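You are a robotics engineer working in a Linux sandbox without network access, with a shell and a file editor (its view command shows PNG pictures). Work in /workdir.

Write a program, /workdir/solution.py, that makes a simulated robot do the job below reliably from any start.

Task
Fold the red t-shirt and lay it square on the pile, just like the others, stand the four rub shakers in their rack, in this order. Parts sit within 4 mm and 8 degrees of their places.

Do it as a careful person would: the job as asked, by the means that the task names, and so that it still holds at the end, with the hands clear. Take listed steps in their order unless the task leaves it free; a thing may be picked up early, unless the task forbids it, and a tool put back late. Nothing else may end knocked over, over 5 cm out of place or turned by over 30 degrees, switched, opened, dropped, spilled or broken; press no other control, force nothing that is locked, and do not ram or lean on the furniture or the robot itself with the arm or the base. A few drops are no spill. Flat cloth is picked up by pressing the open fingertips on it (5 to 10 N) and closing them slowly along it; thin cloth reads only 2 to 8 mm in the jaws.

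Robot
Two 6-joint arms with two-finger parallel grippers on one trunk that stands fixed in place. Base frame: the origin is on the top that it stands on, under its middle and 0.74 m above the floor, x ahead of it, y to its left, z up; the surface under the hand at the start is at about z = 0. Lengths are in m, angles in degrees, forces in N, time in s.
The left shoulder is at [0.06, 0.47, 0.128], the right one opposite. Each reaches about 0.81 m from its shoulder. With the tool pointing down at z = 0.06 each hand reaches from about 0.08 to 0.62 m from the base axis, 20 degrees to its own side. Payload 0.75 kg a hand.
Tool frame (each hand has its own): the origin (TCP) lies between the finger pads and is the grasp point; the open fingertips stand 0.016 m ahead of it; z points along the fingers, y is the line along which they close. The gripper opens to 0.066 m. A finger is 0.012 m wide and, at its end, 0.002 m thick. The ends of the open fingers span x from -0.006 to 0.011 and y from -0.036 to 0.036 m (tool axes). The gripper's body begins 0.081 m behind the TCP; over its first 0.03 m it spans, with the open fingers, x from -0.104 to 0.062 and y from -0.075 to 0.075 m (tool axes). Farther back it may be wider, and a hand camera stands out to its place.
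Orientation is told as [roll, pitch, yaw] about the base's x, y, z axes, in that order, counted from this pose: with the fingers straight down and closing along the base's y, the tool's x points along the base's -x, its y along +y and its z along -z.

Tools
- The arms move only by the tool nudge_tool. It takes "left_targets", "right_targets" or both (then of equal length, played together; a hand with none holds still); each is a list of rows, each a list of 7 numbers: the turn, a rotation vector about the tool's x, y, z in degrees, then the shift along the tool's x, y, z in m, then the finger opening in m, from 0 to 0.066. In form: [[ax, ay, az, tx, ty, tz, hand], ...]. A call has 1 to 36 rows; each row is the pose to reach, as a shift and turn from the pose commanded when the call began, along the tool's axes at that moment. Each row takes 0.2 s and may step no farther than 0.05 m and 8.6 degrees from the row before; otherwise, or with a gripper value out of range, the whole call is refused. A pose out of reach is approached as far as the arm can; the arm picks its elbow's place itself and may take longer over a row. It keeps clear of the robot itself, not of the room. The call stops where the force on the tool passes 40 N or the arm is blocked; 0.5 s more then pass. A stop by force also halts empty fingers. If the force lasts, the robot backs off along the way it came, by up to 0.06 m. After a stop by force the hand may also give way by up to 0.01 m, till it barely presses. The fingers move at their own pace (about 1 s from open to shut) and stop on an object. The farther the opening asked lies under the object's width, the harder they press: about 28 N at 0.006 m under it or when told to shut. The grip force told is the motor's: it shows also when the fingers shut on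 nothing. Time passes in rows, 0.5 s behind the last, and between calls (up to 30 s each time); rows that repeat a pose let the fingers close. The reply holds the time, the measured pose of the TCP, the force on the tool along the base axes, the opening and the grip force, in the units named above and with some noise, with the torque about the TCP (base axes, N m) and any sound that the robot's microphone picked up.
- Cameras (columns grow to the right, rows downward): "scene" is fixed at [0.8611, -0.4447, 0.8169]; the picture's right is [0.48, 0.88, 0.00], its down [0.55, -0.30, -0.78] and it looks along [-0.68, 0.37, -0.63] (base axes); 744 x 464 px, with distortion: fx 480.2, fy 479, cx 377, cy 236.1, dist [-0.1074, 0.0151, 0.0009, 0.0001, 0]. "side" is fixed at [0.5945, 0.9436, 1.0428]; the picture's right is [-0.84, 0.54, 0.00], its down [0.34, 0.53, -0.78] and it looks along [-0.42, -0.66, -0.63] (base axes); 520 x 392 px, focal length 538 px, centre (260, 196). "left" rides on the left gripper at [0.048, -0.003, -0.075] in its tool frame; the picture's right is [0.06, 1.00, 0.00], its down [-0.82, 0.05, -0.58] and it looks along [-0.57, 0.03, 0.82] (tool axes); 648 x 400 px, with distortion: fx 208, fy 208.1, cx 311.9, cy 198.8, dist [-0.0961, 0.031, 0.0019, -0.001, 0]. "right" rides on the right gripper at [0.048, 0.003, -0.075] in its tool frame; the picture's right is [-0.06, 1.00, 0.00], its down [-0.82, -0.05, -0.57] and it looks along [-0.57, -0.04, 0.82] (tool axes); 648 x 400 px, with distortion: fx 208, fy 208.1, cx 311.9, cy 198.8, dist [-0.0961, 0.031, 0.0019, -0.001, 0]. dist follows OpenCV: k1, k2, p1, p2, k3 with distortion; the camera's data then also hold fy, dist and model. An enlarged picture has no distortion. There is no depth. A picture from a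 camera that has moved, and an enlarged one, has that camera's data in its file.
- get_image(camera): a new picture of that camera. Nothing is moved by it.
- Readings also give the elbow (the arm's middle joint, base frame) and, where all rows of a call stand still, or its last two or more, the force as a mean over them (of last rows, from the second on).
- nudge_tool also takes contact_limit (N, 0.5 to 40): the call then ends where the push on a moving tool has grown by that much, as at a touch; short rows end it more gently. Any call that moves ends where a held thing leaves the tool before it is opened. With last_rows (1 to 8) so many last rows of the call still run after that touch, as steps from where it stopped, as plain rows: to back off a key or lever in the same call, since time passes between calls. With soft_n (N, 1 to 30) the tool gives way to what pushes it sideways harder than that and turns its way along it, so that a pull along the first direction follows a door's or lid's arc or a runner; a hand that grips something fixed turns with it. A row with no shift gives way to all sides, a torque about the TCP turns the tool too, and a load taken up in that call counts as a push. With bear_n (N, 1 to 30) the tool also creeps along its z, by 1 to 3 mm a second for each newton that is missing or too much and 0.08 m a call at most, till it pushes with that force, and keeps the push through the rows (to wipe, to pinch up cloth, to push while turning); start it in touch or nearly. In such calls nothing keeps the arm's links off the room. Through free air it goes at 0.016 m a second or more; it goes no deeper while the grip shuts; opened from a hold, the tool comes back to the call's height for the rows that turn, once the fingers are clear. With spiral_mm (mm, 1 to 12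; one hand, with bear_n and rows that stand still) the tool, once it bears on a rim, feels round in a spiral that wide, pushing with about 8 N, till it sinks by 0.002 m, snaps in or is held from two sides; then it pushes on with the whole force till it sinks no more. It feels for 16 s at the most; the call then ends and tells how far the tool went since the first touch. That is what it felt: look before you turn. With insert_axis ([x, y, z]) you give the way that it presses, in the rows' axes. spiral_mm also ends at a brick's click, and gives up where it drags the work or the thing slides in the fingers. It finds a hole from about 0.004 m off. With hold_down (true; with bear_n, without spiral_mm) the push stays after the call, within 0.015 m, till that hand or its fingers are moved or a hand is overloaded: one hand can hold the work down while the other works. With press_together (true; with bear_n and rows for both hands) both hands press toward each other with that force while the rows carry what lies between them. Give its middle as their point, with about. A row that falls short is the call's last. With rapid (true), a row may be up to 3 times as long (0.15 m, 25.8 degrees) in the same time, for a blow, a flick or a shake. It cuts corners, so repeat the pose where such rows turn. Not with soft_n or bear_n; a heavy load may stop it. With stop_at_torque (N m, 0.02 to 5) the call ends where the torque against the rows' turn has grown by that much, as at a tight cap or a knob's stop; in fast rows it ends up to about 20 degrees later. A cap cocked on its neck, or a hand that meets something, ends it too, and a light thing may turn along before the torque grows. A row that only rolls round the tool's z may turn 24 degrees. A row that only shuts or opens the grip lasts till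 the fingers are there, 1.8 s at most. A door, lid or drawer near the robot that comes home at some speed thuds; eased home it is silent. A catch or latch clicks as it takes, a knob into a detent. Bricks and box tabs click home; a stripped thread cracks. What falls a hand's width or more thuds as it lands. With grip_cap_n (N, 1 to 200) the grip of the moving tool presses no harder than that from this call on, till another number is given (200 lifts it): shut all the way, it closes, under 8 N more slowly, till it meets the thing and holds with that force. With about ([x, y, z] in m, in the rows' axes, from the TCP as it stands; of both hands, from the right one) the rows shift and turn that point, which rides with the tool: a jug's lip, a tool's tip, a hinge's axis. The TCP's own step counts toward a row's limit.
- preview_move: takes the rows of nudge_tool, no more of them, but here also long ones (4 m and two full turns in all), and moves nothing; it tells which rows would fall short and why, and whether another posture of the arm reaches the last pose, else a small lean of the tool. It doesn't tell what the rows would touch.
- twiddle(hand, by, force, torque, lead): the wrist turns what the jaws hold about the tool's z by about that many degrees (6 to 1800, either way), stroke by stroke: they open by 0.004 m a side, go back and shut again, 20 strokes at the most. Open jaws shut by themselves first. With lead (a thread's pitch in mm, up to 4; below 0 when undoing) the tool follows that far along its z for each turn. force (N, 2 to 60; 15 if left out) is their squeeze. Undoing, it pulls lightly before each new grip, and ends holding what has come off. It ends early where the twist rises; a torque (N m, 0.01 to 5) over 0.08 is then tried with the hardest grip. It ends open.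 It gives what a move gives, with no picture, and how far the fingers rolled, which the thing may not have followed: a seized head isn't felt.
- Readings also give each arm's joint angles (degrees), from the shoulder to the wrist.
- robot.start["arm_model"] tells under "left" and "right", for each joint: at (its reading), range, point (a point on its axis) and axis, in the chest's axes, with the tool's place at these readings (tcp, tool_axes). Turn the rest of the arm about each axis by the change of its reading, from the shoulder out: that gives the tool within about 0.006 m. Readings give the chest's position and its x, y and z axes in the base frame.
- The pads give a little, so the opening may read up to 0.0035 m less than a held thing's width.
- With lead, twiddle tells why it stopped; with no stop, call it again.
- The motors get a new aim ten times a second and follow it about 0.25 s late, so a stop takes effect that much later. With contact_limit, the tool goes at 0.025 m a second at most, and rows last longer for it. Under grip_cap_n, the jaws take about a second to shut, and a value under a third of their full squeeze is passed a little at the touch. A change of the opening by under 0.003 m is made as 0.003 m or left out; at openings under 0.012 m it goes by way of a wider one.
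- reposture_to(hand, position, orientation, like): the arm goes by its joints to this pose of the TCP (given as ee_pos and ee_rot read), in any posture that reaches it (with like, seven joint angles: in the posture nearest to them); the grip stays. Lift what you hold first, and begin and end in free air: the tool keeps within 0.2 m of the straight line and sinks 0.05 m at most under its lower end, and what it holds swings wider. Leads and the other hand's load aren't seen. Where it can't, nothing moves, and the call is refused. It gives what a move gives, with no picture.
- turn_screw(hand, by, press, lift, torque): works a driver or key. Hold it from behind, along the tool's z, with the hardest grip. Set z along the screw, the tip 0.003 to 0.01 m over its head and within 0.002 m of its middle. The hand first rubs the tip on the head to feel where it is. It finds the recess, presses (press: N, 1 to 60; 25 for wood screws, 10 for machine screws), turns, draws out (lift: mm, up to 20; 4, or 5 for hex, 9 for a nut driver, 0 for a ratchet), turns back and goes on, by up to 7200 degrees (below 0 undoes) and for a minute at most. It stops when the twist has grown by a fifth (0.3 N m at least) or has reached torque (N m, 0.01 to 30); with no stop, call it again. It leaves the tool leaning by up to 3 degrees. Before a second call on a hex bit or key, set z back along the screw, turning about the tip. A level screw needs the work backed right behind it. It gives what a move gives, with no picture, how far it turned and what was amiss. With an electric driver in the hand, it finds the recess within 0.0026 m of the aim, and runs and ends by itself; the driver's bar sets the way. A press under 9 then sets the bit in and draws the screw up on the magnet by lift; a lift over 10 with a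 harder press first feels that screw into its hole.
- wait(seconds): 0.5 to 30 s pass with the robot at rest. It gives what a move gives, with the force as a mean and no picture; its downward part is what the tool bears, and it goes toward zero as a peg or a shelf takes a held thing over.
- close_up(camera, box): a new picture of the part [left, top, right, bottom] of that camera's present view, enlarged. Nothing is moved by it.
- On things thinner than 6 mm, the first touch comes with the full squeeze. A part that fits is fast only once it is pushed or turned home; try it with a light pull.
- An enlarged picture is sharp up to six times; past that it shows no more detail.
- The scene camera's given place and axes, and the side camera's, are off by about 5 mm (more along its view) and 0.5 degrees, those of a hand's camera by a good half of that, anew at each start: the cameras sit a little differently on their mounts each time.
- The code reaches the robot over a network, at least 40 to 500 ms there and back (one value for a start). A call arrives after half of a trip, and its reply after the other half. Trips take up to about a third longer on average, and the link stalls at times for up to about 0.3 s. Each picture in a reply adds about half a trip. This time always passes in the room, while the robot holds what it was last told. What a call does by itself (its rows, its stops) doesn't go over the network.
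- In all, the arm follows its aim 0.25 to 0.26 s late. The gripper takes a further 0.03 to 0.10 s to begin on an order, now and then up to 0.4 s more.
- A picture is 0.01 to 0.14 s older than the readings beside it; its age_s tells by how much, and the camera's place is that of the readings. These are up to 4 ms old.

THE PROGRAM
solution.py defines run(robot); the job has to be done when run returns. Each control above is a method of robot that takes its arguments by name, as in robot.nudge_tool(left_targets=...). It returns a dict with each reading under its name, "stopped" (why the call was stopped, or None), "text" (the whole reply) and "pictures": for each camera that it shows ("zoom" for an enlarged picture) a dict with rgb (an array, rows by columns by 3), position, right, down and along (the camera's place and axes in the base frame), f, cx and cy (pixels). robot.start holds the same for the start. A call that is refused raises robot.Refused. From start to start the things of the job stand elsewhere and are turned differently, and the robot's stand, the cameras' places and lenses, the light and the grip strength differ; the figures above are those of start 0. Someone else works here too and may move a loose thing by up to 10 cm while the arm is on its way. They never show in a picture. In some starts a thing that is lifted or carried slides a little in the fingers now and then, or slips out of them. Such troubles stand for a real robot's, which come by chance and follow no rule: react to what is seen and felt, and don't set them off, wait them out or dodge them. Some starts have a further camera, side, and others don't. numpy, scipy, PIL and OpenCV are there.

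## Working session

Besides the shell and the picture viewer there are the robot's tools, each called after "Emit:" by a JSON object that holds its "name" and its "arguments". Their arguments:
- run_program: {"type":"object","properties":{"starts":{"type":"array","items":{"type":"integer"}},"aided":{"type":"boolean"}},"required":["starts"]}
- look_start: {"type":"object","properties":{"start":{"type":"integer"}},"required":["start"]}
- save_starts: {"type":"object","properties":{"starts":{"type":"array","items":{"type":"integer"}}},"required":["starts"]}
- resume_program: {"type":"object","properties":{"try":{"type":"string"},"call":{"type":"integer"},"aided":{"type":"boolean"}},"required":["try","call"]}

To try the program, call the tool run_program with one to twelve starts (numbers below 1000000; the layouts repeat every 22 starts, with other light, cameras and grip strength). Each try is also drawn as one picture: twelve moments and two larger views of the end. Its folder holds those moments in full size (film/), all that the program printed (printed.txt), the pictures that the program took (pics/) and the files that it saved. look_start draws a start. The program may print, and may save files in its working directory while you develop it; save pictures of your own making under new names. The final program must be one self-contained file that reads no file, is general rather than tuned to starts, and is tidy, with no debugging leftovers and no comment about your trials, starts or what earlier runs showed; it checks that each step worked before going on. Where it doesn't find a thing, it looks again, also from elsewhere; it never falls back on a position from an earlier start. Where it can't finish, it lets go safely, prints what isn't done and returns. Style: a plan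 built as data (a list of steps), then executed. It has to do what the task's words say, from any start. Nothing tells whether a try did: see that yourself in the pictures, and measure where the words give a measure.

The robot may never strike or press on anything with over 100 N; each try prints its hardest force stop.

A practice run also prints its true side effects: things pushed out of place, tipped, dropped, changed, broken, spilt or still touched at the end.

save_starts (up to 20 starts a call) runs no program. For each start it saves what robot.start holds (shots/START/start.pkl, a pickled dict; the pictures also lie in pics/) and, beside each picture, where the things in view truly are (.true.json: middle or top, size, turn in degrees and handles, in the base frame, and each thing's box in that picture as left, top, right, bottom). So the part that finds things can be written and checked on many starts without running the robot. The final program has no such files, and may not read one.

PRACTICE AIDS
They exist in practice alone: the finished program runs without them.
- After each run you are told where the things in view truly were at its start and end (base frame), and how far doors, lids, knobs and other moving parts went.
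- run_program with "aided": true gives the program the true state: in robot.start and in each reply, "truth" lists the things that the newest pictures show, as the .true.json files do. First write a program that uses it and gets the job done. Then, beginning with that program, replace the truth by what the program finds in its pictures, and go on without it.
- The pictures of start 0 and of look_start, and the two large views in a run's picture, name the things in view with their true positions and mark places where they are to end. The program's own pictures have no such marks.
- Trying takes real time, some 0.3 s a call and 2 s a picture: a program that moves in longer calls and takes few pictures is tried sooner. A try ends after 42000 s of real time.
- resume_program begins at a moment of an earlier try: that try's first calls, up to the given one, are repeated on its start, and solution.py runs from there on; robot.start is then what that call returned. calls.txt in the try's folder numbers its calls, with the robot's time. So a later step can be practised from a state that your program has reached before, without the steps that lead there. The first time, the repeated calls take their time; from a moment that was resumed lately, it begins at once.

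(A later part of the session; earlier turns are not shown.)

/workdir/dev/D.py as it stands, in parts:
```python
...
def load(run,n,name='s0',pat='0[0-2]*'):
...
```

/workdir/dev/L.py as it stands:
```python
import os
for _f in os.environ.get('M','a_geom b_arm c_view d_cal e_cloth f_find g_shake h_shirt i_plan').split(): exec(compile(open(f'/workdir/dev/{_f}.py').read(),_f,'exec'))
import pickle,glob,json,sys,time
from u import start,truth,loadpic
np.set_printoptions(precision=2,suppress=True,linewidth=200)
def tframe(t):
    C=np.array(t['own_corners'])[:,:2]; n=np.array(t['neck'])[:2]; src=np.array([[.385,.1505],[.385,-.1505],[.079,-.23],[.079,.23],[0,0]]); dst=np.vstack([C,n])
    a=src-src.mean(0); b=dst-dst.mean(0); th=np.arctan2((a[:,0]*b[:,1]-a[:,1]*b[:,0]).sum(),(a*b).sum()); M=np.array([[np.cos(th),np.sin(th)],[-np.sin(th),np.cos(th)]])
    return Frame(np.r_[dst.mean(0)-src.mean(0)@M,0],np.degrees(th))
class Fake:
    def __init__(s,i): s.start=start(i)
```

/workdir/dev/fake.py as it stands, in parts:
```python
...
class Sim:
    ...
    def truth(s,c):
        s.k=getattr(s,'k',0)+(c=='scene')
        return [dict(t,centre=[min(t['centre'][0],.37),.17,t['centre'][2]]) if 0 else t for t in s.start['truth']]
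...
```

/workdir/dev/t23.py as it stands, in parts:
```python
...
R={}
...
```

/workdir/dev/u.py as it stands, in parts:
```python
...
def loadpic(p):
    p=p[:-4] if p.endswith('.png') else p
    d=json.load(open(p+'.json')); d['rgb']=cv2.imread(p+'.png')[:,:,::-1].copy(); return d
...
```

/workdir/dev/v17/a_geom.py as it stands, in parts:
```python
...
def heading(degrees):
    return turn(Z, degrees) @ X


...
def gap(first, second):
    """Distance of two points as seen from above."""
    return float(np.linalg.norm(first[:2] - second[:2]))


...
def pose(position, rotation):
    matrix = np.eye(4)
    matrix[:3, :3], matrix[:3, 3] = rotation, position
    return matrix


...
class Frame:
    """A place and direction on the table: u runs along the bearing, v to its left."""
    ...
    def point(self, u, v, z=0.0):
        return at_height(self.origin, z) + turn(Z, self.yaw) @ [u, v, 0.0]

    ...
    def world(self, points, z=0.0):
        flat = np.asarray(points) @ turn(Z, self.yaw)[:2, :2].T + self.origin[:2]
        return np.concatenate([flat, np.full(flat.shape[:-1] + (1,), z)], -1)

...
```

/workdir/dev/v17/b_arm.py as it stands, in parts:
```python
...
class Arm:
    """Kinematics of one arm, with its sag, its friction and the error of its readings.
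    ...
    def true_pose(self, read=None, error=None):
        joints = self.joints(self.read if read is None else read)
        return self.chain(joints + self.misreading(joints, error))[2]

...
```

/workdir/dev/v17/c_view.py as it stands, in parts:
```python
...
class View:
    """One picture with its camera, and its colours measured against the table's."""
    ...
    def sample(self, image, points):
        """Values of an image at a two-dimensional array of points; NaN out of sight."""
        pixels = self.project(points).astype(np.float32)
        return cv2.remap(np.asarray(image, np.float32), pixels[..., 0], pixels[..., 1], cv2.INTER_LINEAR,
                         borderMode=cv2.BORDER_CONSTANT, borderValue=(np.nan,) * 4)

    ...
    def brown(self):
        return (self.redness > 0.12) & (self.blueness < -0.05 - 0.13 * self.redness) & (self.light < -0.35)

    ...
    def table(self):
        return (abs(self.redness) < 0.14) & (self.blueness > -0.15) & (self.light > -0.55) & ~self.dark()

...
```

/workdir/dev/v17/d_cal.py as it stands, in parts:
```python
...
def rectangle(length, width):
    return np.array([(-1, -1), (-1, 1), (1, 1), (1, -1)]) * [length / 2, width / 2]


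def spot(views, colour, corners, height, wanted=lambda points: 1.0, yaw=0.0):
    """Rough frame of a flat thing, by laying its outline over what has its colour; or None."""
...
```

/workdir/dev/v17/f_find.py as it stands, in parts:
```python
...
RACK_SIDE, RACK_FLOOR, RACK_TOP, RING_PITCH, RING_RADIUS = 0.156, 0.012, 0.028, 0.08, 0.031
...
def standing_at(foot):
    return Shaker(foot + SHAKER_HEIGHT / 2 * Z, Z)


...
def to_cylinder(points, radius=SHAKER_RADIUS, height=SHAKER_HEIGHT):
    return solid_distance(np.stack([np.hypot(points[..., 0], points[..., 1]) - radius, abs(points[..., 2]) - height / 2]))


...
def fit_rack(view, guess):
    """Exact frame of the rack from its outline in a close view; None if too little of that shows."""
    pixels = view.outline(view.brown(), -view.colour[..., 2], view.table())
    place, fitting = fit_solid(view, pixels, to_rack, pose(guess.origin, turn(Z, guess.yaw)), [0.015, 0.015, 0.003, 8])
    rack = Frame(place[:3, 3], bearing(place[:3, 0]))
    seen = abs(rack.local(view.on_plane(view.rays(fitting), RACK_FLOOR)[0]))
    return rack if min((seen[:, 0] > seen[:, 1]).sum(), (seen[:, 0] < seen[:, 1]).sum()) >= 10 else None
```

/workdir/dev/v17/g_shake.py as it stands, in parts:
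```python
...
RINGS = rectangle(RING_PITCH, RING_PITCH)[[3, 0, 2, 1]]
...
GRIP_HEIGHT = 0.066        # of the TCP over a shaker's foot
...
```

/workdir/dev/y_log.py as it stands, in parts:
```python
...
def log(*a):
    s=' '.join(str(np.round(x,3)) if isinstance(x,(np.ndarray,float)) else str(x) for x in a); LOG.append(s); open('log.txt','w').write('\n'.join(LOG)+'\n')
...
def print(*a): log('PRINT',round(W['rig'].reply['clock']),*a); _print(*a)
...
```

```bash
cd /workdir/dev; cat u.py | head -40; cat > t26.py <<'E'
from L import *
import re
for d in sorted(glob.glob('/workdir/runs/01[3-7]_start*')):
    n=int(d.split('start')[1]); 
    if not os.path.exists(d+'/log.txt'): continue
    T={}
    for f in glob.glob(f'/workdir/shots/{n}/pics/*.true.json'):
        j=json.load(open(f)); j=j if isinstance(j,list) else j.get('things',j)
        for t in j: T[t['name']]=t
    S=[np.array(t['centre'][:2])*1000 for k,t in T.items() if 'rub' in k.lower() and 'rack' not in k.lower() or 'shaker' in k.lower() and 'rack' not in k.lower()]
    txt=open(d+'/log.txt').read()
    m=re.search(r' survey (\[.*?\]) (\[.*?\]) (\[\[.*\]\])',txt)
    if not m: continue
    L_=[np.array(x[:2]) for x in eval(m.group(3))]
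    rack=[t for k,t in T.items() if 'rack' in k.lower()]; pile=[t for k,t in T.items() if k.startswith('folded')]
    print(d.split('/')[-1],[int(min(np.linalg.norm(s-l) for l in L_)) for s in S],'rack',[int(np.linalg.norm(np.array(r['centre'][:2])*1000-eval(m.group(2))[:2])) for r in rack],'pile',[int(np.linalg.norm(np.array(r['centre'][:2])*1000-eval(m.group(1))[:2])) for r in pile[:1]], re.findall(r'PRINT \d+ (.*)',txt))
E
python3 -W ignore t26.py
```

```text
import pickle,json,glob,os,numpy as np,cv2
from scipy.spatial.transform import Rotation as Rot
np.set_printoptions(precision=4,suppress=True,linewidth=200)
def start(i): return pickle.load(open(f'/workdir/shots/{i}/start.pkl','rb'))
def truth(i):
    th={}
    for f in glob.glob(f'/workdir/shots/{i}/pics/*.true.json'):
        for t in json.load(open(f))['things']: th[(t['name'],tuple(t['centre']))]=t
    return [th[k] for k in sorted(th)]
def loadpic(p):
    p=p[:-4] if p.endswith('.png') else p
    d=json.load(open(p+'.json')); d['rgb']=cv2.imread(p+'.png')[:,:,::-1].copy(); return d
def proj(c,P):
    P=np.asarray(P,float); R=np.array([c['right'],c['down'],c['along']]); q=(P-np.array(c['position']))@R.T
    z=np.maximum(q[...,2],1e-3); x=q[...,0]/z; y=q[...,1]/z
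    if c.get('dist') is not None:
        k1,k2,p1,p2,k3=c['dist']; r=np.minimum(x*x+y*y,6); g=1+k1*r+k2*r*r+k3*r**3
        x,y=x*g+2*p1*x*y+p2*(r+2*x*x),y*g+p1*(r+2*y*y)+2*p2*x*y
    return np.stack([c['cx']+c['f']*x,c['cy']+c.get('fy',c['f'])*y],-1)
def top(c,z=0,x=(-0.1,0.6),y=(-0.7,0.7),res=0.001):
    X,Y=np.meshgrid(np.arange(x[0],x[1],res),np.arange(y[0],y[1],res),indexing='ij')
    uv=proj(c,np.stack([X,Y,X*0+z],-1)).astype(np.float32)-0.5
    return cv2.remap(c['rgb'],uv[...,0],uv[...,1],cv2.INTER_LINEAR)
016_start1 [13] rack [4] pile [7] []
016_start10 [1] rack [3] pile [8] ['a shaker has slid in the fingers; taking it anew', 'a shaker has slid in the fingers; taking it anew']
016_start11 [5] rack [2] pile [12] []
016_start12 [11] rack [2] pile [7] []
016_start13 [13] rack [3] pile [5] ['stand the shakers out of the way: a shaker is not where it was', 'stand the shakers out of the way: a shaker is not where it was', 'stand the shakers out of the way: a shaker is not where it was']
016_start15 [3] rack [10] pile [4] []
016_start18 [8] rack [9] pile [1] ['stand the shakers out of the way: the hand has no hold of its shaker', 'a shaker has slid in the fingers; taking it anew', 'a shaker has slid in the fingers; taking it anew']
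016_start20 [7] rack [2] pile [13] ['a shaker has slid in the fingers; taking it anew', 'stand the shakers in the rack: the hand has no hold of its shaker', 'a shaker has slid in the fingers; taking it anew', 'stand the shakers in the rack: the rack is not where it was', 'stand the shakers in the rack: the rack is not where it was', 'stand the shakers in the rack: the rack is not where it was']
016_start3 [5] rack [7] pile [4] ['a shaker has slid in the fingers; taking it anew', 'slide the pile back to its place: the pile is not where it was', 'slide the pile back to its place: the pile is not where it was', 'slide the pile back to its place: the pile is not where it was', 'slide the pile back to its place: the pile is not where it was', 'slide the pile back to its place: the pile is not where it was', 'slide the pile back to its place: the pile is not where it was', 'Not done: slide the pile back to its place', 'Not done: stand the shakers in the rack']
016_start5 [1] rack [2] pile [9] ['stand the shakers out of the way: the hand has no hold of its shaker', 'stand the shakers in the rack: the rack is not where it was', 'stand the shakers in the rack: the rack is not where it was', 'stand the shakers in the rack: the rack is not where it was', 'stand the shakers in the rack: the rack is not where it was', 'stand the shakers in the rack: the rack is not where it was', 'stand the shakers in the rack: the rack is not where it was', 'Not done: stand the shakers in the rack']
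016_start8 [1] rack [7] pile [6] ['slide the pile back to its place: the pile is not where it was', 'a shaker has slid in the fingers; taking it anew', 'a shaker has slid in the fingers; taking it anew']
016_start9 [11] rack [5] pile [5] ['a shaker has slid in the fingers; taking it anew', 'fold the shirt in half: the place [0.12 0.11 0.01] is out of reach', 'fold the shirt in half: the place [0.12 0.11 0.01] is out of reach', 'fold the shirt in half: the place [0.12 0.11 0.01] is out of reach', 'fold the shirt in half: the place [0.12 0.11 0.01] is out of reach', 'fold the shirt in half: the place [0.12 0.11 0.01] is out of reach', 'Not done: fold the shirt in half', 'Not done: turn the shirt round', 'Not done: slide the pile to the shirt', 'Not done: lay the shirt on the pile', 'Not done: slide the pile back to its place', 'Not done: stand the shakers in the rack']
017_start0 [13] rack [13] pile [16] []
017_start13 [13] rack [3] pile [5] []
017_start15 [3] rack [10] pile [4] ['a shaker has slid in the fingers; taking it anew', 'a shaker has slid in the fingers; taking it anew']
017_start16 [3] rack [3] pile [13] []
017_start17 [5] rack [8] pile [6] ['a shaker has slid in the fingers; taking it anew']
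017_start19 [10] rack [5] pile [13] []
017_start20 [7] rack [2] pile [13] ['a shaker has slid in the fingers; taking it anew']
017_start3 [5] rack [7] pile [4] ['a shaker has slid in the fingers; taking it anew', 'a shaker has slid in the fingers; taking it anew']
017_start4 [2] rack [8] pile [4] []
017_start5 [1] rack [2] pile [9] []
017_start8 [1] rack [7] pile [6] []
017_start9 [11] rack [5] pile [5] ['a shaker has slid in the fingers; taking it anew', 'a shaker has slid in the fingers; taking it anew']
```

```bash
cd /workdir/dev; cat > t26.py <<'E'
from L import *
import re
print([t['name'] for t in truth(0)])
for d in sorted(glob.glob('/workdir/runs/01[6-7]_start*')):
    n=int(d.split('start')[1]); 
    S=[np.array(t['centre'][:2])*1000 for t in truth(n) if 'shaker' in t['name'] and 'rack' not in t['name']]
    txt=open(d+'/log.txt').read()
    m=re.search(r' survey (\[.*?\]) (\[.*?\]) (\[\[.*\]\])',txt)
    L_=[np.array(x[:2]) for x in eval(m.group(3))]
    A=[np.array(eval(x)[:2]) for x in re.findall(r' aim \w+ (\[.*?\])',txt)]
    print(d.split('/')[-1],[int(min(np.linalg.norm(s-l) for l in L_)) for s in S],[int(min(np.linalg.norm(s-l) for l in A)) for s in S] if A else '')
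E
python3 -W ignore t26.py; grep -B4 -A4 "no hold" ../runs/016_start{18,20,5}/log.txt | cut -c1-200
```

```text
['display rack', 'folded red t-shirt', 'folded red t-shirt', 'folded red t-shirt', 'red t-shirt', 'rub shaker', 'rub shaker', 'rub shaker', 'rub shaker']
016_start1 [11, 13, 5, 5] [1, 2, 2, 1]
016_start10 [2, 1, 4, 6] [4, 3, 2, 1]
016_start11 [3, 5, 2, 8] [8, 7, 3, 1]
016_start12 [11, 13, 10, 5] [0, 3, 1, 2]
016_start13 [13, 4, 2, 36] [4, 1, 2, 5]
016_start15 [4, 2, 1, 3] [6, 8, 6, 7]
016_start18 [8, 6, 8, 12] [7, 5, 7, 7]
016_start20 [7, 4, 7, 7] [8, 4, 9, 5]
016_start3 [5, 5, 9, 2] [5, 115, 97, 4]
016_start5 [10, 1, 1, 6] [2, 1, 0, 1]
016_start8 [1, 2, 1, 4] [3, 6, 5, 8]
016_start9 [8, 2, 9, 11] [301, 2, 145, 8]
017_start0 [4, 13, 2, 4] [1, 1, 10, 14]
017_start13 [13, 6, 2, 7] [4, 1, 3, 5]
017_start15 [4, 8, 6, 3] [6, 9, 6, 8]
017_start16 [15, 11, 3, 15] [1, 2, 1, 1]
017_start17 [8, 5, 5, 8] [4, 5, 4, 5]
017_start19 [4, 6, 8, 10] [2, 2, 3, 2]
017_start20 [7, 4, 7, 7] [8, 4, 9, 4]
017_start3 [5, 5, 3, 2] [5, 4, 4, 4]
017_start4 [5, 2, 9, 5] [9, 3, 9, 5]
017_start5 [4, 1, 1, 5] [2, 1, 1, 1]
017_start8 [1, 2, 1, 4] [4, 6, 5, 8]
017_start9 [8, 2, 9, 11] [14, 2, 2, 8]
../runs/016_start18/log.txt- aim left [108, 247, 46] [-77.   0.] -> [120, 300, 46] [-71.   0.] 59
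../runs/016_start18/log.txt-  stop stopped in row 10 (left hand): the force on the tool changed by as much as was asked; the commanded pose now l [] [[119, 302, 64]]
../runs/016_start18/log.txt- aim right [130, -351, 46] [59. 24.] -> [170, -625, 46] [-55.  24.] 81
../runs/016_start18/log.txt-  stop stopped in row 6 (right hand): the held thing left the tool; the commanded pose is now the measured one [] [[176, -379, 138]]
../runs/016_start18/log.txt:PRINT 90 stand the shakers out of the way: the hand has no hold of its shaker
../runs/016_start18/log.txt- rack [301, -395, -0.5] []
../runs/016_start18/log.txt- survey [340, 268, -3.0] [301, -395, -0.5] [[244, -546, 46], [172, -390, 46], [-14, 294, 46], [118, 306, 46]] []
../runs/016_start18/log.txt-== stand the shakers out of the way True 116
../runs/016_start18/log.txt- side left False [92, 233] [87, -61, 1.7]
--
../runs/016_start20/log.txt-  stop stopped in row 14 (right hand): the force on the tool changed by as much as was asked; the commanded pose now  [] [[246, -550, 70]]
../runs/016_start20/log.txt- rack [310, -397, -0.9] [0]
../runs/016_start20/log.txt- aim right [246, -550, 45] [-23.   0.] -> [270, -437, 64] [9. 0.] 458
../runs/016_start20/log.txt-  stop stopped in row 6 (right hand): the held thing left the tool; the commanded pose is now the measured one [] [[269, -478, 136]]
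../runs/016_start20/log.txt:PRINT 467 stand the shakers in the rack: the hand has no hold of its shaker
../runs/016_start20/log.txt- rack [311, -397, -1.2] [0]
../runs/016_start20/log.txt- rack [310, -397, -1.0] [0]
../runs/016_start20/log.txt- survey [330, 309, 3.5] [310, -397, -1.0] [[250, -522, 46], [64, 276, 46], [226, 486, 46]] [0]
../runs/016_start20/log.txt- rack [310, -397, -0.7] [0]
--
../runs/016_start5/log.txt- aim left [155, 329, 45] [-56.   0.] -> [245, 525, 46] [17.  0.] 58
../runs/016_start5/log.txt-  stop stopped in row 10 (left hand): the force on the tool changed by as much as was asked; the commanded pose now l [] [[245, 525, 65]]
../runs/016_start5/log.txt- aim right [155, -193, 45] [71.  0.] -> [95, -225, 46] [82.  0.] 85
../runs/016_start5/log.txt-  stop stopped in row 6 (right hand): the held thing left the tool; the commanded pose is now the measured one [] [[107, -217, 97]]
../runs/016_start5/log.txt:PRINT 93 stand the shakers out of the way: the hand has no hold of its shaker
../runs/016_start5/log.txt- rack [357, -294, -0.2] []
../runs/016_start5/log.txt- survey [396, 372, 3.0] [357, -294, -0.2] [[238, 522, 46], [118, -192, 46], [220, -390, 46], [46, 294, 46]] []
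../runs/016_start5/log.txt- aim right [117, -193, 45] [78.  0.] -> [95, -225, 46] [82.  0.] 127
../runs/016_start5/log.txt-  stop stopped in row 10 (right hand): the force on the tool changed by as much as was asked; the commanded pose now  [] [[95, -226, 63]]
```

```bash
cd /workdir/dev; tail -60 ../runs/017_start0/calls.txt | cut -c1-140; cat cs.py; ls ../runs/017_start0/pics | tail -40 | grep png | tr '\n' ' '
```

```text
323 501.8 s nudge_tool
324 502.0 s get_image
325 504.2 s nudge_tool
326 505.1 s nudge_tool
327 506.4 s nudge_tool
328 508.5 s nudge_tool
329 509.6 s nudge_tool
330 511.2 s nudge_tool
331 513.1 s nudge_tool
332 513.3 s get_image
333 514.9 s nudge_tool
334 515.1 s get_image
335 517.2 s nudge_tool
336 520.8 s nudge_tool
337 521.0 s get_image
338 523.3 s nudge_tool
339 524.1 s nudge_tool
340 526.0 s nudge_tool
341 526.1 s get_image
342 529.0 s nudge_tool
343 529.2 s get_image
344 532.0 s nudge_tool
345 532.2 s get_image
346 533.7 s nudge_tool
347 536.0 s nudge_tool
348 537.3 s nudge_tool
349 538.8 s nudge_tool
350 539.0 s get_image
351 543.3 s nudge_tool
352 544.5 s nudge_tool
353 544.7 s get_image
354 546.4 s nudge_tool
355 546.6 s get_image
356 551.1 s nudge_tool
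357 551.3 s get_image
358 553.6 s nudge_tool
359 554.5 s nudge_tool
360 556.3 s nudge_tool
361 556.5 s get_image
362 559.3 s nudge_tool
363 559.5 s get_image
364 562.3 s nudge_tool
365 562.5 s get_image
366 565.0 s nudge_tool
367 565.2 s get_image
368 567.4 s nudge_tool
369 568.3 s nudge_tool
370 569.2 s nudge_tool
371 570.2 s nudge_tool
372 571.5 s nudge_tool
373 573.8 s nudge_tool
374 574.9 s nudge_tool
375 576.4 s nudge_tool
376 578.5 s nudge_tool
377 578.7 s get_image
378 580.3 s nudge_tool
379 580.5 s get_image
380 582.6 s nudge_tool
381 582.9 s close_up
382 583.1 s close_up
"cs.py cols scale RUN:n:pic,pic ... -> /tmp/a.png"
import sys,cv2,glob,numpy as np
cols=int(sys.argv[1]); k=float(sys.argv[2]); ims=[]
for a in sys.argv[3:]:
    r,n,ps=a.split(':')
    for p in ps.split(','):
        f=sorted(glob.glob(f'/workdir/runs/{r}_start{n}/pics/{p}*.png') or glob.glob(f'/workdir/runs/{r}_start{n}/{p}*.png'))[0]; im=cv2.imread(f); W,H=int(648*k),int(400*k)
        s=min(W/im.shape[1],H/im.shape[0]); im=cv2.resize(im,None,fx=s,fy=s,interpolation=cv2.INTER_AREA); o=np.zeros((H,W,3),np.uint8); o[:im.shape[0],:im.shape[1]]=im[:H,:W]
        cv2.putText(o,f'{n}:{p}',(3,14),0,.5,(0,255,255),1); ims.append(o)
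while len(ims)%cols: ims.append(ims[0]*0)
cv2.imwrite('/tmp/a.png',np.vstack([np.hstack(ims[i:i+cols]) for i in range(0,len(ims),cols)]))
349_right.png 351_right.png 360_right.png 362_right.png 365_left.png 369_left.png 371_left.png 373_left.png 379_left.png 382_right.png 384_right.png 386_right.png 390_right.png 392_right.png 394_right.png 397_right.png 407_right.png 409_right.png 411_zoom.png 412_zoom.png 
```

```bash
cd /workdir/dev; python3 cs.py 3 0.7 017:0:349,351,390,392,394,397
```

```text
(no output)
```

View /tmp/a.png

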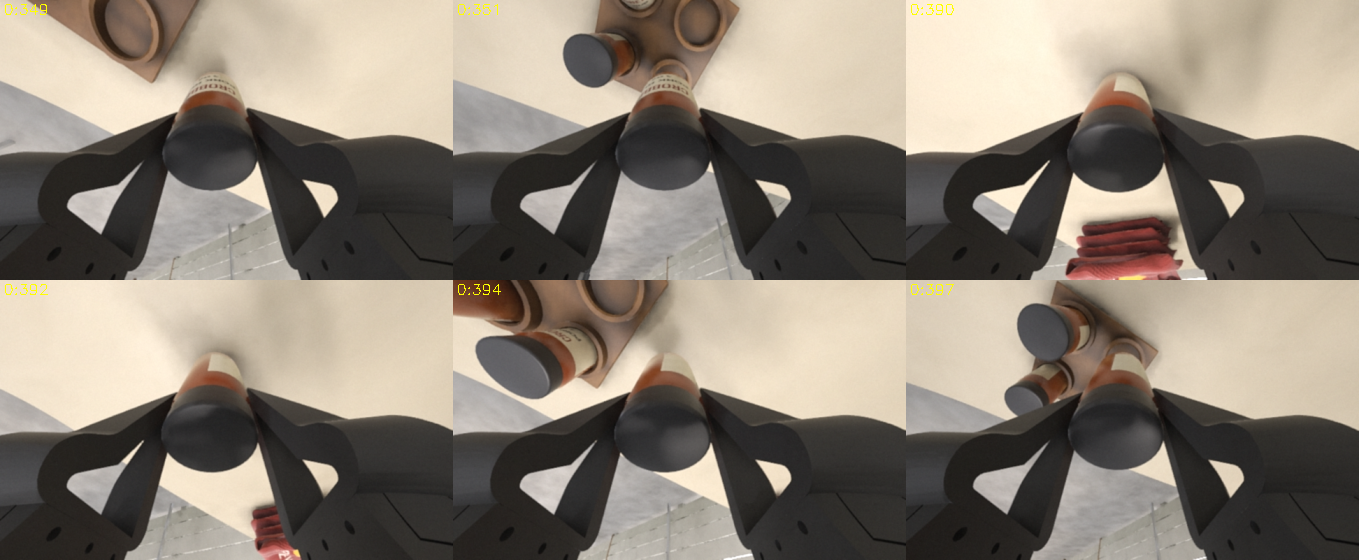

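```bash
cd /workdir/dev; cat > t27.py <<'E'
from L import *
import re
rng=np.random.default_rng(0)
G=np.stack(np.meshgrid(*[np.linspace(-.07,.07,15)]*2),-1)
def share(v,r):
    P=r.world(G,RACK_FLOOR); t=np.nansum(v.sample(v.table(),P)); b=np.nansum(v.sample(v.brown(),P)); return t/(t+b+1e-6),t+b
out=[]
for d in sorted(glob.glob('/workdir/runs/017_start*')):
    arms={}
    for h,v in pickle.load(open(d+'/arms.pkl','rb'))['arms'].items(): a=Arm.__new__(Arm); a.__dict__.update(v); arms[h]=a
    txt=open(d+'/log.txt').read().split('\n'); racks=[]; last=None
    for l in txt:
        if l.startswith(' rack '): last=eval(re.match(r' rack (\[.*?\])',l).group(1))
        if l.startswith(' insert'): racks.append(last)
    fs=sorted(glob.glob(d+'/pics/*_right.png')); cams=[json.load(open(f[:-4]+'.json')) for f in fs]
    # last in-hand picture before an inspection
    z=[c['position'][2] for c in cams]; res=[]
    R0=Frame(np.array([racks[0][0],racks[0][1],0])/1000,racks[0][2]); k=0
    for i in range(len(fs)-2,0,-1):
        pass
    idx=[i for i in range(20,len(fs)-2) if gap(np.array(cams[i]['position']),R0.origin)<.13 and z[i]<.29 and z[i+1]>z[i+2]+.05 and gap(np.array(cams[i+1]['position']),np.array(cams[i+2]['position']))<.06 and int(fs[i+1].split('/')[-1][:3])-int(fs[i].split('/')[-1][:3])>=7]
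    idx=idx[-4:]
    for i,r in zip(idx[::-1],racks[::-1]):
        v=View(loadpic(fs[i]),arms['right']); R=Frame(np.array([r[0],r[1],0])/1000,r[2]); f=fit_rack(v,R)
        row=[np.round(share(v,R),2), None if f is None else (np.round((f.origin-R.origin)*1000).astype(int).tolist(),round(f.yaw-R.yaw,1))]
        for s in (.025,.05,.08):
            Rs=Frame(R.origin+s*heading(rng.uniform(0,360)),R.yaw); f=fit_rack(v,Rs)
            row.append((round(float(share(v,Rs)[0]),2),None if f is None else int(gap(f.origin,Rs.origin)*1000)))
        print(d[-7:],fs[i][-13:-10],*row)
E
python3 -W ignore t27.py
```

```text
_start0 397 [  0.22 108.87] ([0, -3, 0], 0.1) (0.35, None) (0.47, None) (0.08, None)
_start0 362 [  0.23 106.05] ([-3, 1, 0], 0.7) (0.36, None) (0.52, None) (0.68, None)
_start0 351 [  0.19 135.13] None (0.13, None) (0.26, None) (0.02, None)
_start0 315 [  0.3  119.98] ([-4, 0, 2], -0.8) (0.45, None) (0.48, None) (0.74, None)
start13 350 [  0.07 112.59] None (0.23, None) (0.15, None) (0.64, None)
start13 308 [  0.07 103.85] ([0, 1, 1], -0.1) (0.31, None) (0.44, None) (0.28, None)
start13 297 [ 0.16 90.43] ([-2, 0, 1], -1.5) (0.37, None) (0.33, None) (0.56, None)
start13 260 [  0.13 130.8 ] ([0, 0, 2], 0.0) (0.39, None) (0.44, None) (0.66, None)
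start15 442 [ 0.21 98.51] None (0.39, None) (0.58, None) (0.27, None)
start15 406 [ 0.06 84.46] ([-1, -1, 1], -1.2) (0.16, None) (0.46, None) (0.63, None)
start15 381 [ 0.06 84.56] ([-2, 1, 0], -0.3) (0.19, None) (0.45, None) (0.76, None)
start15 370 [  0.12 110.71] None (0.13, None) (0.01, None) (0.67, None)
start16 397 [  0.07 105.88] None (0.23, None) (0.25, None) (0.31, None)
start16 358 [  0.07 106.24] ([-1, 2, 1], 0.3) (0.27, None) (0.25, None) (0.66, None)
start16 347 [  0.03 117.09] None (0.03, None) (0.42, None) (0.5, None)
start16 311 [  0.12 116.27] ([-1, 2, 3], 0.1) (0.25, None) (0.54, None) (0.55, None)
start17 462 [  0.15 106.09] None (0.22, None) (0.48, None) (0.66, None)
start17 429 [ 0.1  95.99] ([0, 1, 0], 0.0) (0.29, None) (0.39, None) (0.64, None)
start17 405 [ 0.11 92.94] ([-2, 1, 1], -0.3) (0.37, None) (0.61, None) (0.38, None)
start17 393 [  0.17 117.88] None (0.21, None) (0.49, None) (0.5, None)
start19 382 [  0.29 101.58] None (0.45, None) (0.46, None) (0.4, None)
start19 342 [  0.13 102.58] ([-2, 1, 0], 0.1) (0.3, None) (0.58, None) (0.68, None)
start19 331 [  0.15 105.53] ([-4, -1, 1], -2.5) (0.32, None) (0.42, None) (0.61, None)
start19 294 [  0.17 111.2 ] ([-1, 0, 3], -0.1) (0.41, None) (0.45, None) (0.64, None)
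start20 450 [ 0.17 88.26] None (0.36, None) (0.15, None) (0.59, None)
start20 406 [  0.1  101.12] ([0, 1, 1], -0.3) (0.25, None) (0.29, None) (0.61, None)
start20 394 [  0.16 116.05] None (0.23, None) (0.19, None) (0.43, None)
start20 359 [  0.11 124.24] ([0, 1, 3], -0.1) (0.17, None) (0.26, None) (0.57, None)
_start3 413 [ 0.09 80.37] None (0.32, None) (0.5, None) (0.74, None)
_start3 359 [  0.04 120.58] ([-2, 1, 1], -0.1) (0.16, None) (0.4, None) (0.69, None)
_start3 348 [  0.02 101.96] None (0.14, None) (0.34, None) (0.43, None)
_start3 310 [  0.06 134.3 ] ([-1, 1, 3], 0.1) (0.18, None) (0.4, None) (0.58, None)
_start4 381 [ 0.22 94.49] None (0.25, None) (0.24, None) (0.64, None)
_start4 340 [ 0.13 94.93] ([0, 1, 0], -0.1) (0.26, None) (0.39, None) (0.75, None)
_start4 330 [  0.14 104.24] None (0.21, None) (0.41, None) (0.69, None)
_start4 289 [  0.23 103.56] ([-2, 0, 2], -0.3) (0.32, None) (0.45, None) (0.69, None)
_start5 391 [ 0.24 95.1 ] None (0.28, None) (0.45, None) (0.58, None)
_start5 351 [ 0.18 95.48] ([0, 2, 0], 0.1) (0.34, None) (0.55, None) (0.72, None)
_start5 338 [  0.16 107.67] None (0.14, None) (0.03, None) (0.62, None)
_start5 303 [  0.21 114.9 ] ([-1, 1, 2], -0.0) (0.45, None) (0.48, None) (0.77, None)
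_start8 406 [ 0.09 87.32] None (0.23, None) (0.44, None) (0.36, None)
_start8 367 [  0.04 112.21] ([0, 0, 0], -0.0) (0.23, None) (0.44, None) (0.69, None)
_start8 356 [  0.15 103.09] ([-1, 1, 0], -0.4) (0.33, None) (0.5, None) (0.58, None)
_start8 319 [  0.07 128.21] ([0, 0, 0], 0.2) (0.24, None) (0.28, None) (0.25, None)
_start9 413 [  0.22 109.36] None (0.3, None) (0.54, None) (0.62, None)
_start9 377 [  0.06 106.22] ([-1, 1, 1], -0.0) (0.3, None) (0.41, None) (0.57, None)
_start9 366 [ 0.09 93.33] None (0.18, None) (0.48, None) (0.0, None)
_start9 312 [  0.07 120.59] ([0, 0, 2], 0.3) (0.24, None) (0.44, None) (0.79, None)
```

```bash
cd /workdir/dev; cat > t28.py <<'E'
from L import *
import re
rng=np.random.default_rng(0)
def rack_mismatch(view, rack, shakers):
    grid = np.stack(np.meshgrid(*[np.linspace(-0.12, 0.12, 31)] * 2), -1)
    points = rack.world(grid, RACK_FLOOR)
    sight = points + np.linspace(0, 1, 25)[:, None, None, None] * (view.pose[:3, 3] - points)
    clear = np.all([to_cylinder(sight - shaker.centre).min(0) > 0.005 for shaker in shakers], 0)
    outside = abs(grid).max(-1) - RACK_SIDE / 2
    wood, bare = (np.nan_to_num(view.sample(kind, points)) * clear for kind in (view.brown(), view.table()))
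    return (bare[outside < -0.006].sum() + wood[outside > 0.012].sum()) / (wood.sum() + bare.sum() + 1)
A=[]
for d in sorted(glob.glob('/workdir/runs/01[67]_start*')):
    arms={}
    for h,v in pickle.load(open(d+'/arms.pkl','rb'))['arms'].items(): a=Arm.__new__(Arm); a.__dict__.update(v); arms[h]=a
    txt=open(d+'/log.txt').read().split('\n'); racks=[]; last=None
    for l in txt:
        if l.startswith(' rack '): last=eval(re.match(r' rack (\[.*?\])',l).group(1)),eval(l[l.rindex('['):])
        if l.startswith(' insert'): racks.append(last)
    if len(racks)!=4: continue
    fs=sorted(glob.glob(d+'/pics/*_right.png')); cams=[json.load(open(f[:-4]+'.json')) for f in fs]
    z=[c['position'][2] for c in cams]
    R0=Frame(np.array([racks[0][0][0],racks[0][0][1],0])/1000,racks[0][0][2]); k=0
    idx=[i for i in range(20,len(fs)-2) if gap(np.array(cams[i]['position']),R0.origin)<.13 and z[i]<.29 and z[i+1]>z[i+2]+.05 and gap(np.array(cams[i+1]['position']),np.array(cams[i+2]['position']))<.06 and int(fs[i+1].split('/')[-1][:3])-int(fs[i].split('/')[-1][:3])>=7]
    if len(idx)!=4: continue
    for i,(r,fl) in zip(idx,racks):
        v=View(loadpic(fs[i]),arms['right']); R=Frame(np.array([r[0],r[1],0])/1000,r[2])
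        tcp=arms['right'].true_pose(v.told@np.linalg.inv(arms['right'].mount))[:3,3]
        def m(R): return rack_mismatch(v,R,[standing_at(tcp-GRIP_HEIGHT*Z)]+[standing_at(R.point(*RINGS[j],RACK_FLOOR)) for j in fl])
        A.append([m(R)]+[m(Frame(R.origin+s*heading(rng.uniform(0,360)),R.yaw)) for s in (.015,.025,.05,.08)])
        if A[-1][0]>.02: print(d,fs[i][-13:],A[-1])
A=np.array(A); np.set_printoptions(precision=3); print(len(A)); print(np.percentile(A,[0,10,25,50,90,100],axis=0))
E
python3 -W ignore t28.py
```

```text
/workdir/runs/016_start18 287_right.png [np.float32(0.039312717), np.float32(0.08842045), np.float32(0.16724437), np.float32(0.24653886), np.float32(0.1912058)]
/workdir/runs/016_start18 349_right.png [np.float32(0.023418901), np.float32(0.072233506), np.float32(0.076156795), np.float32(0.28035572), np.float32(0.14747743)]
4
[[0.    0.019 0.061 0.082 0.147]
 [0.001 0.02  0.065 0.083 0.155]
 [0.004 0.02  0.072 0.084 0.166]
 [0.014 0.047 0.079 0.166 0.182]
 [0.035 0.084 0.141 0.27  0.346]
 [0.039 0.088 0.167 0.28  0.412]]
```

```bash
cd /workdir/dev; sed -i 's/    if len(idx)!=4: continue/    idx=idx[-4:]/; s/01\[67\]_start/017_start/; s/print(d,fs\[i\]\[-13:\],A\[-1\])/print(d,fs[i][-13:],np.array(A[-1]))/' t28.py; python3 -W ignore t28.py
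```

```text
/workdir/runs/017_start0 315_right.png [0.07 0.1  0.21 0.29 0.19]
/workdir/runs/017_start0 362_right.png [0.05 0.06 0.09 0.23 0.14]
/workdir/runs/017_start0 397_right.png [0.04 0.06 0.11 0.1  0.37]
/workdir/runs/017_start13 260_right.png [0.02 0.03 0.09 0.34 0.21]
/workdir/runs/017_start13 350_right.png [0.03 0.05 0.11 0.14 0.33]
/workdir/runs/017_start15 442_right.png [0.03 0.06 0.06 0.13 0.21]
/workdir/runs/017_start16 311_right.png [0.02 0.03 0.08 0.27 0.43]
/workdir/runs/017_start17 405_right.png [0.03 0.11 0.15 0.23 0.29]
/workdir/runs/017_start17 429_right.png [0.02 0.1  0.08 0.07 0.2 ]
/workdir/runs/017_start19 294_right.png [0.04 0.05 0.12 0.11 0.36]
/workdir/runs/017_start19 342_right.png [0.03 0.05 0.06 0.26 0.16]
/workdir/runs/017_start19 382_right.png [0.04 0.05 0.1  0.35 0.22]
/workdir/runs/017_start20 359_right.png [0.03 0.07 0.07 0.24 0.39]
/workdir/runs/017_start4 289_right.png [0.04 0.08 0.18 0.16 0.14]
/workdir/runs/017_start4 340_right.png [0.03 0.02 0.07 0.21 0.29]
/workdir/runs/017_start4 381_right.png [0.03 0.1  0.15 0.28 0.46]
/workdir/runs/017_start5 303_right.png [0.05 0.1  0.08 0.26 0.38]
/workdir/runs/017_start5 351_right.png [0.03 0.06 0.12 0.4  0.46]
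/workdir/runs/017_start5 391_right.png [0.05 0.07 0.03 0.3  0.31]
/workdir/runs/017_start9 377_right.png [0.02 0.01 0.12 0.21 0.33]
48
[[0.    0.004 0.    0.045 0.111]
 [0.002 0.011 0.028 0.105 0.171]
 [0.005 0.015 0.047 0.146 0.211]
 [0.016 0.048 0.077 0.225 0.289]
 [0.044 0.096 0.133 0.309 0.388]
 [0.066 0.108 0.209 0.405 0.464]]
```

```bash
cd /workdir/dev; python3 - <<'E'
s=open('t28.py').read()
i=s.index("        def m(R)"); 
s=s[:i]+'''        t=time.time(); f=spot([v],View.brown,rectangle(RACK_SIDE,RACK_SIDE),RACK_FLOOR)
        A.append(-1 if f is None else int(gap(f.origin,R.origin)*1000))
print(np.array(A).reshape(-1,4),time.time()-t)
'''
open('t29.py','w').write(s)
E
python3 -W ignore t29.py
```

```text
[[  8   5   4   3]
 [  4   4   3   3]
 [  8   6   1  -1]
 [  2   8   2   2]
 [ 12   4   2   2]
 [  1   7   7  -1]
 [  5   7   2   7]
 [  4  11   5   4]
 [  4  28   3   3]
 [  6   8   6 408]
 [  3   3   3   3]
 [  1   9   1   1]] 0.1909501552581787
```

```bash
cd /workdir/dev; python3 - <<'E'
s=open('t28.py').read()
s=s.replace("return (bare[outside < -0.006].sum() + wood[outside > 0.012].sum()) / (wood.sum() + bare.sum() + 1)","return np.array([bare[outside < -0.006].sum(), wood[outside > 0.012].sum()]) / (wood.sum() + bare.sum() + 1)").replace("-0.12, 0.12, 31","-0.15, 0.15, 38")
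s=s.replace("        if A[-1][0]>.02: print(d,fs[i][-13:],np.array(A[-1]))\n","")
s=s.replace("print(np.percentile(A,[0,10,25,50,90,100],axis=0))","[print(np.percentile(B,[0,10,25,50,90,100],axis=0)) for B in (A[...,0],A[...,1])]")
open('t28.py','w').write(s)
E
python3 -W ignore t28.py
```

```text
48
[[0.    0.002 0.    0.    0.   ]
 [0.    0.006 0.009 0.001 0.009]
 [0.005 0.013 0.014 0.014 0.027]
 [0.012 0.03  0.032 0.061 0.107]
 [0.032 0.071 0.089 0.174 0.244]
 [0.049 0.1   0.162 0.305 0.318]]
[[0.    0.    0.    0.003 0.022]
 [0.    0.    0.    0.006 0.042]
 [0.    0.    0.004 0.03  0.084]
 [0.    0.    0.013 0.062 0.117]
 [0.    0.002 0.048 0.136 0.204]
 [0.    0.005 0.088 0.152 0.285]]
```

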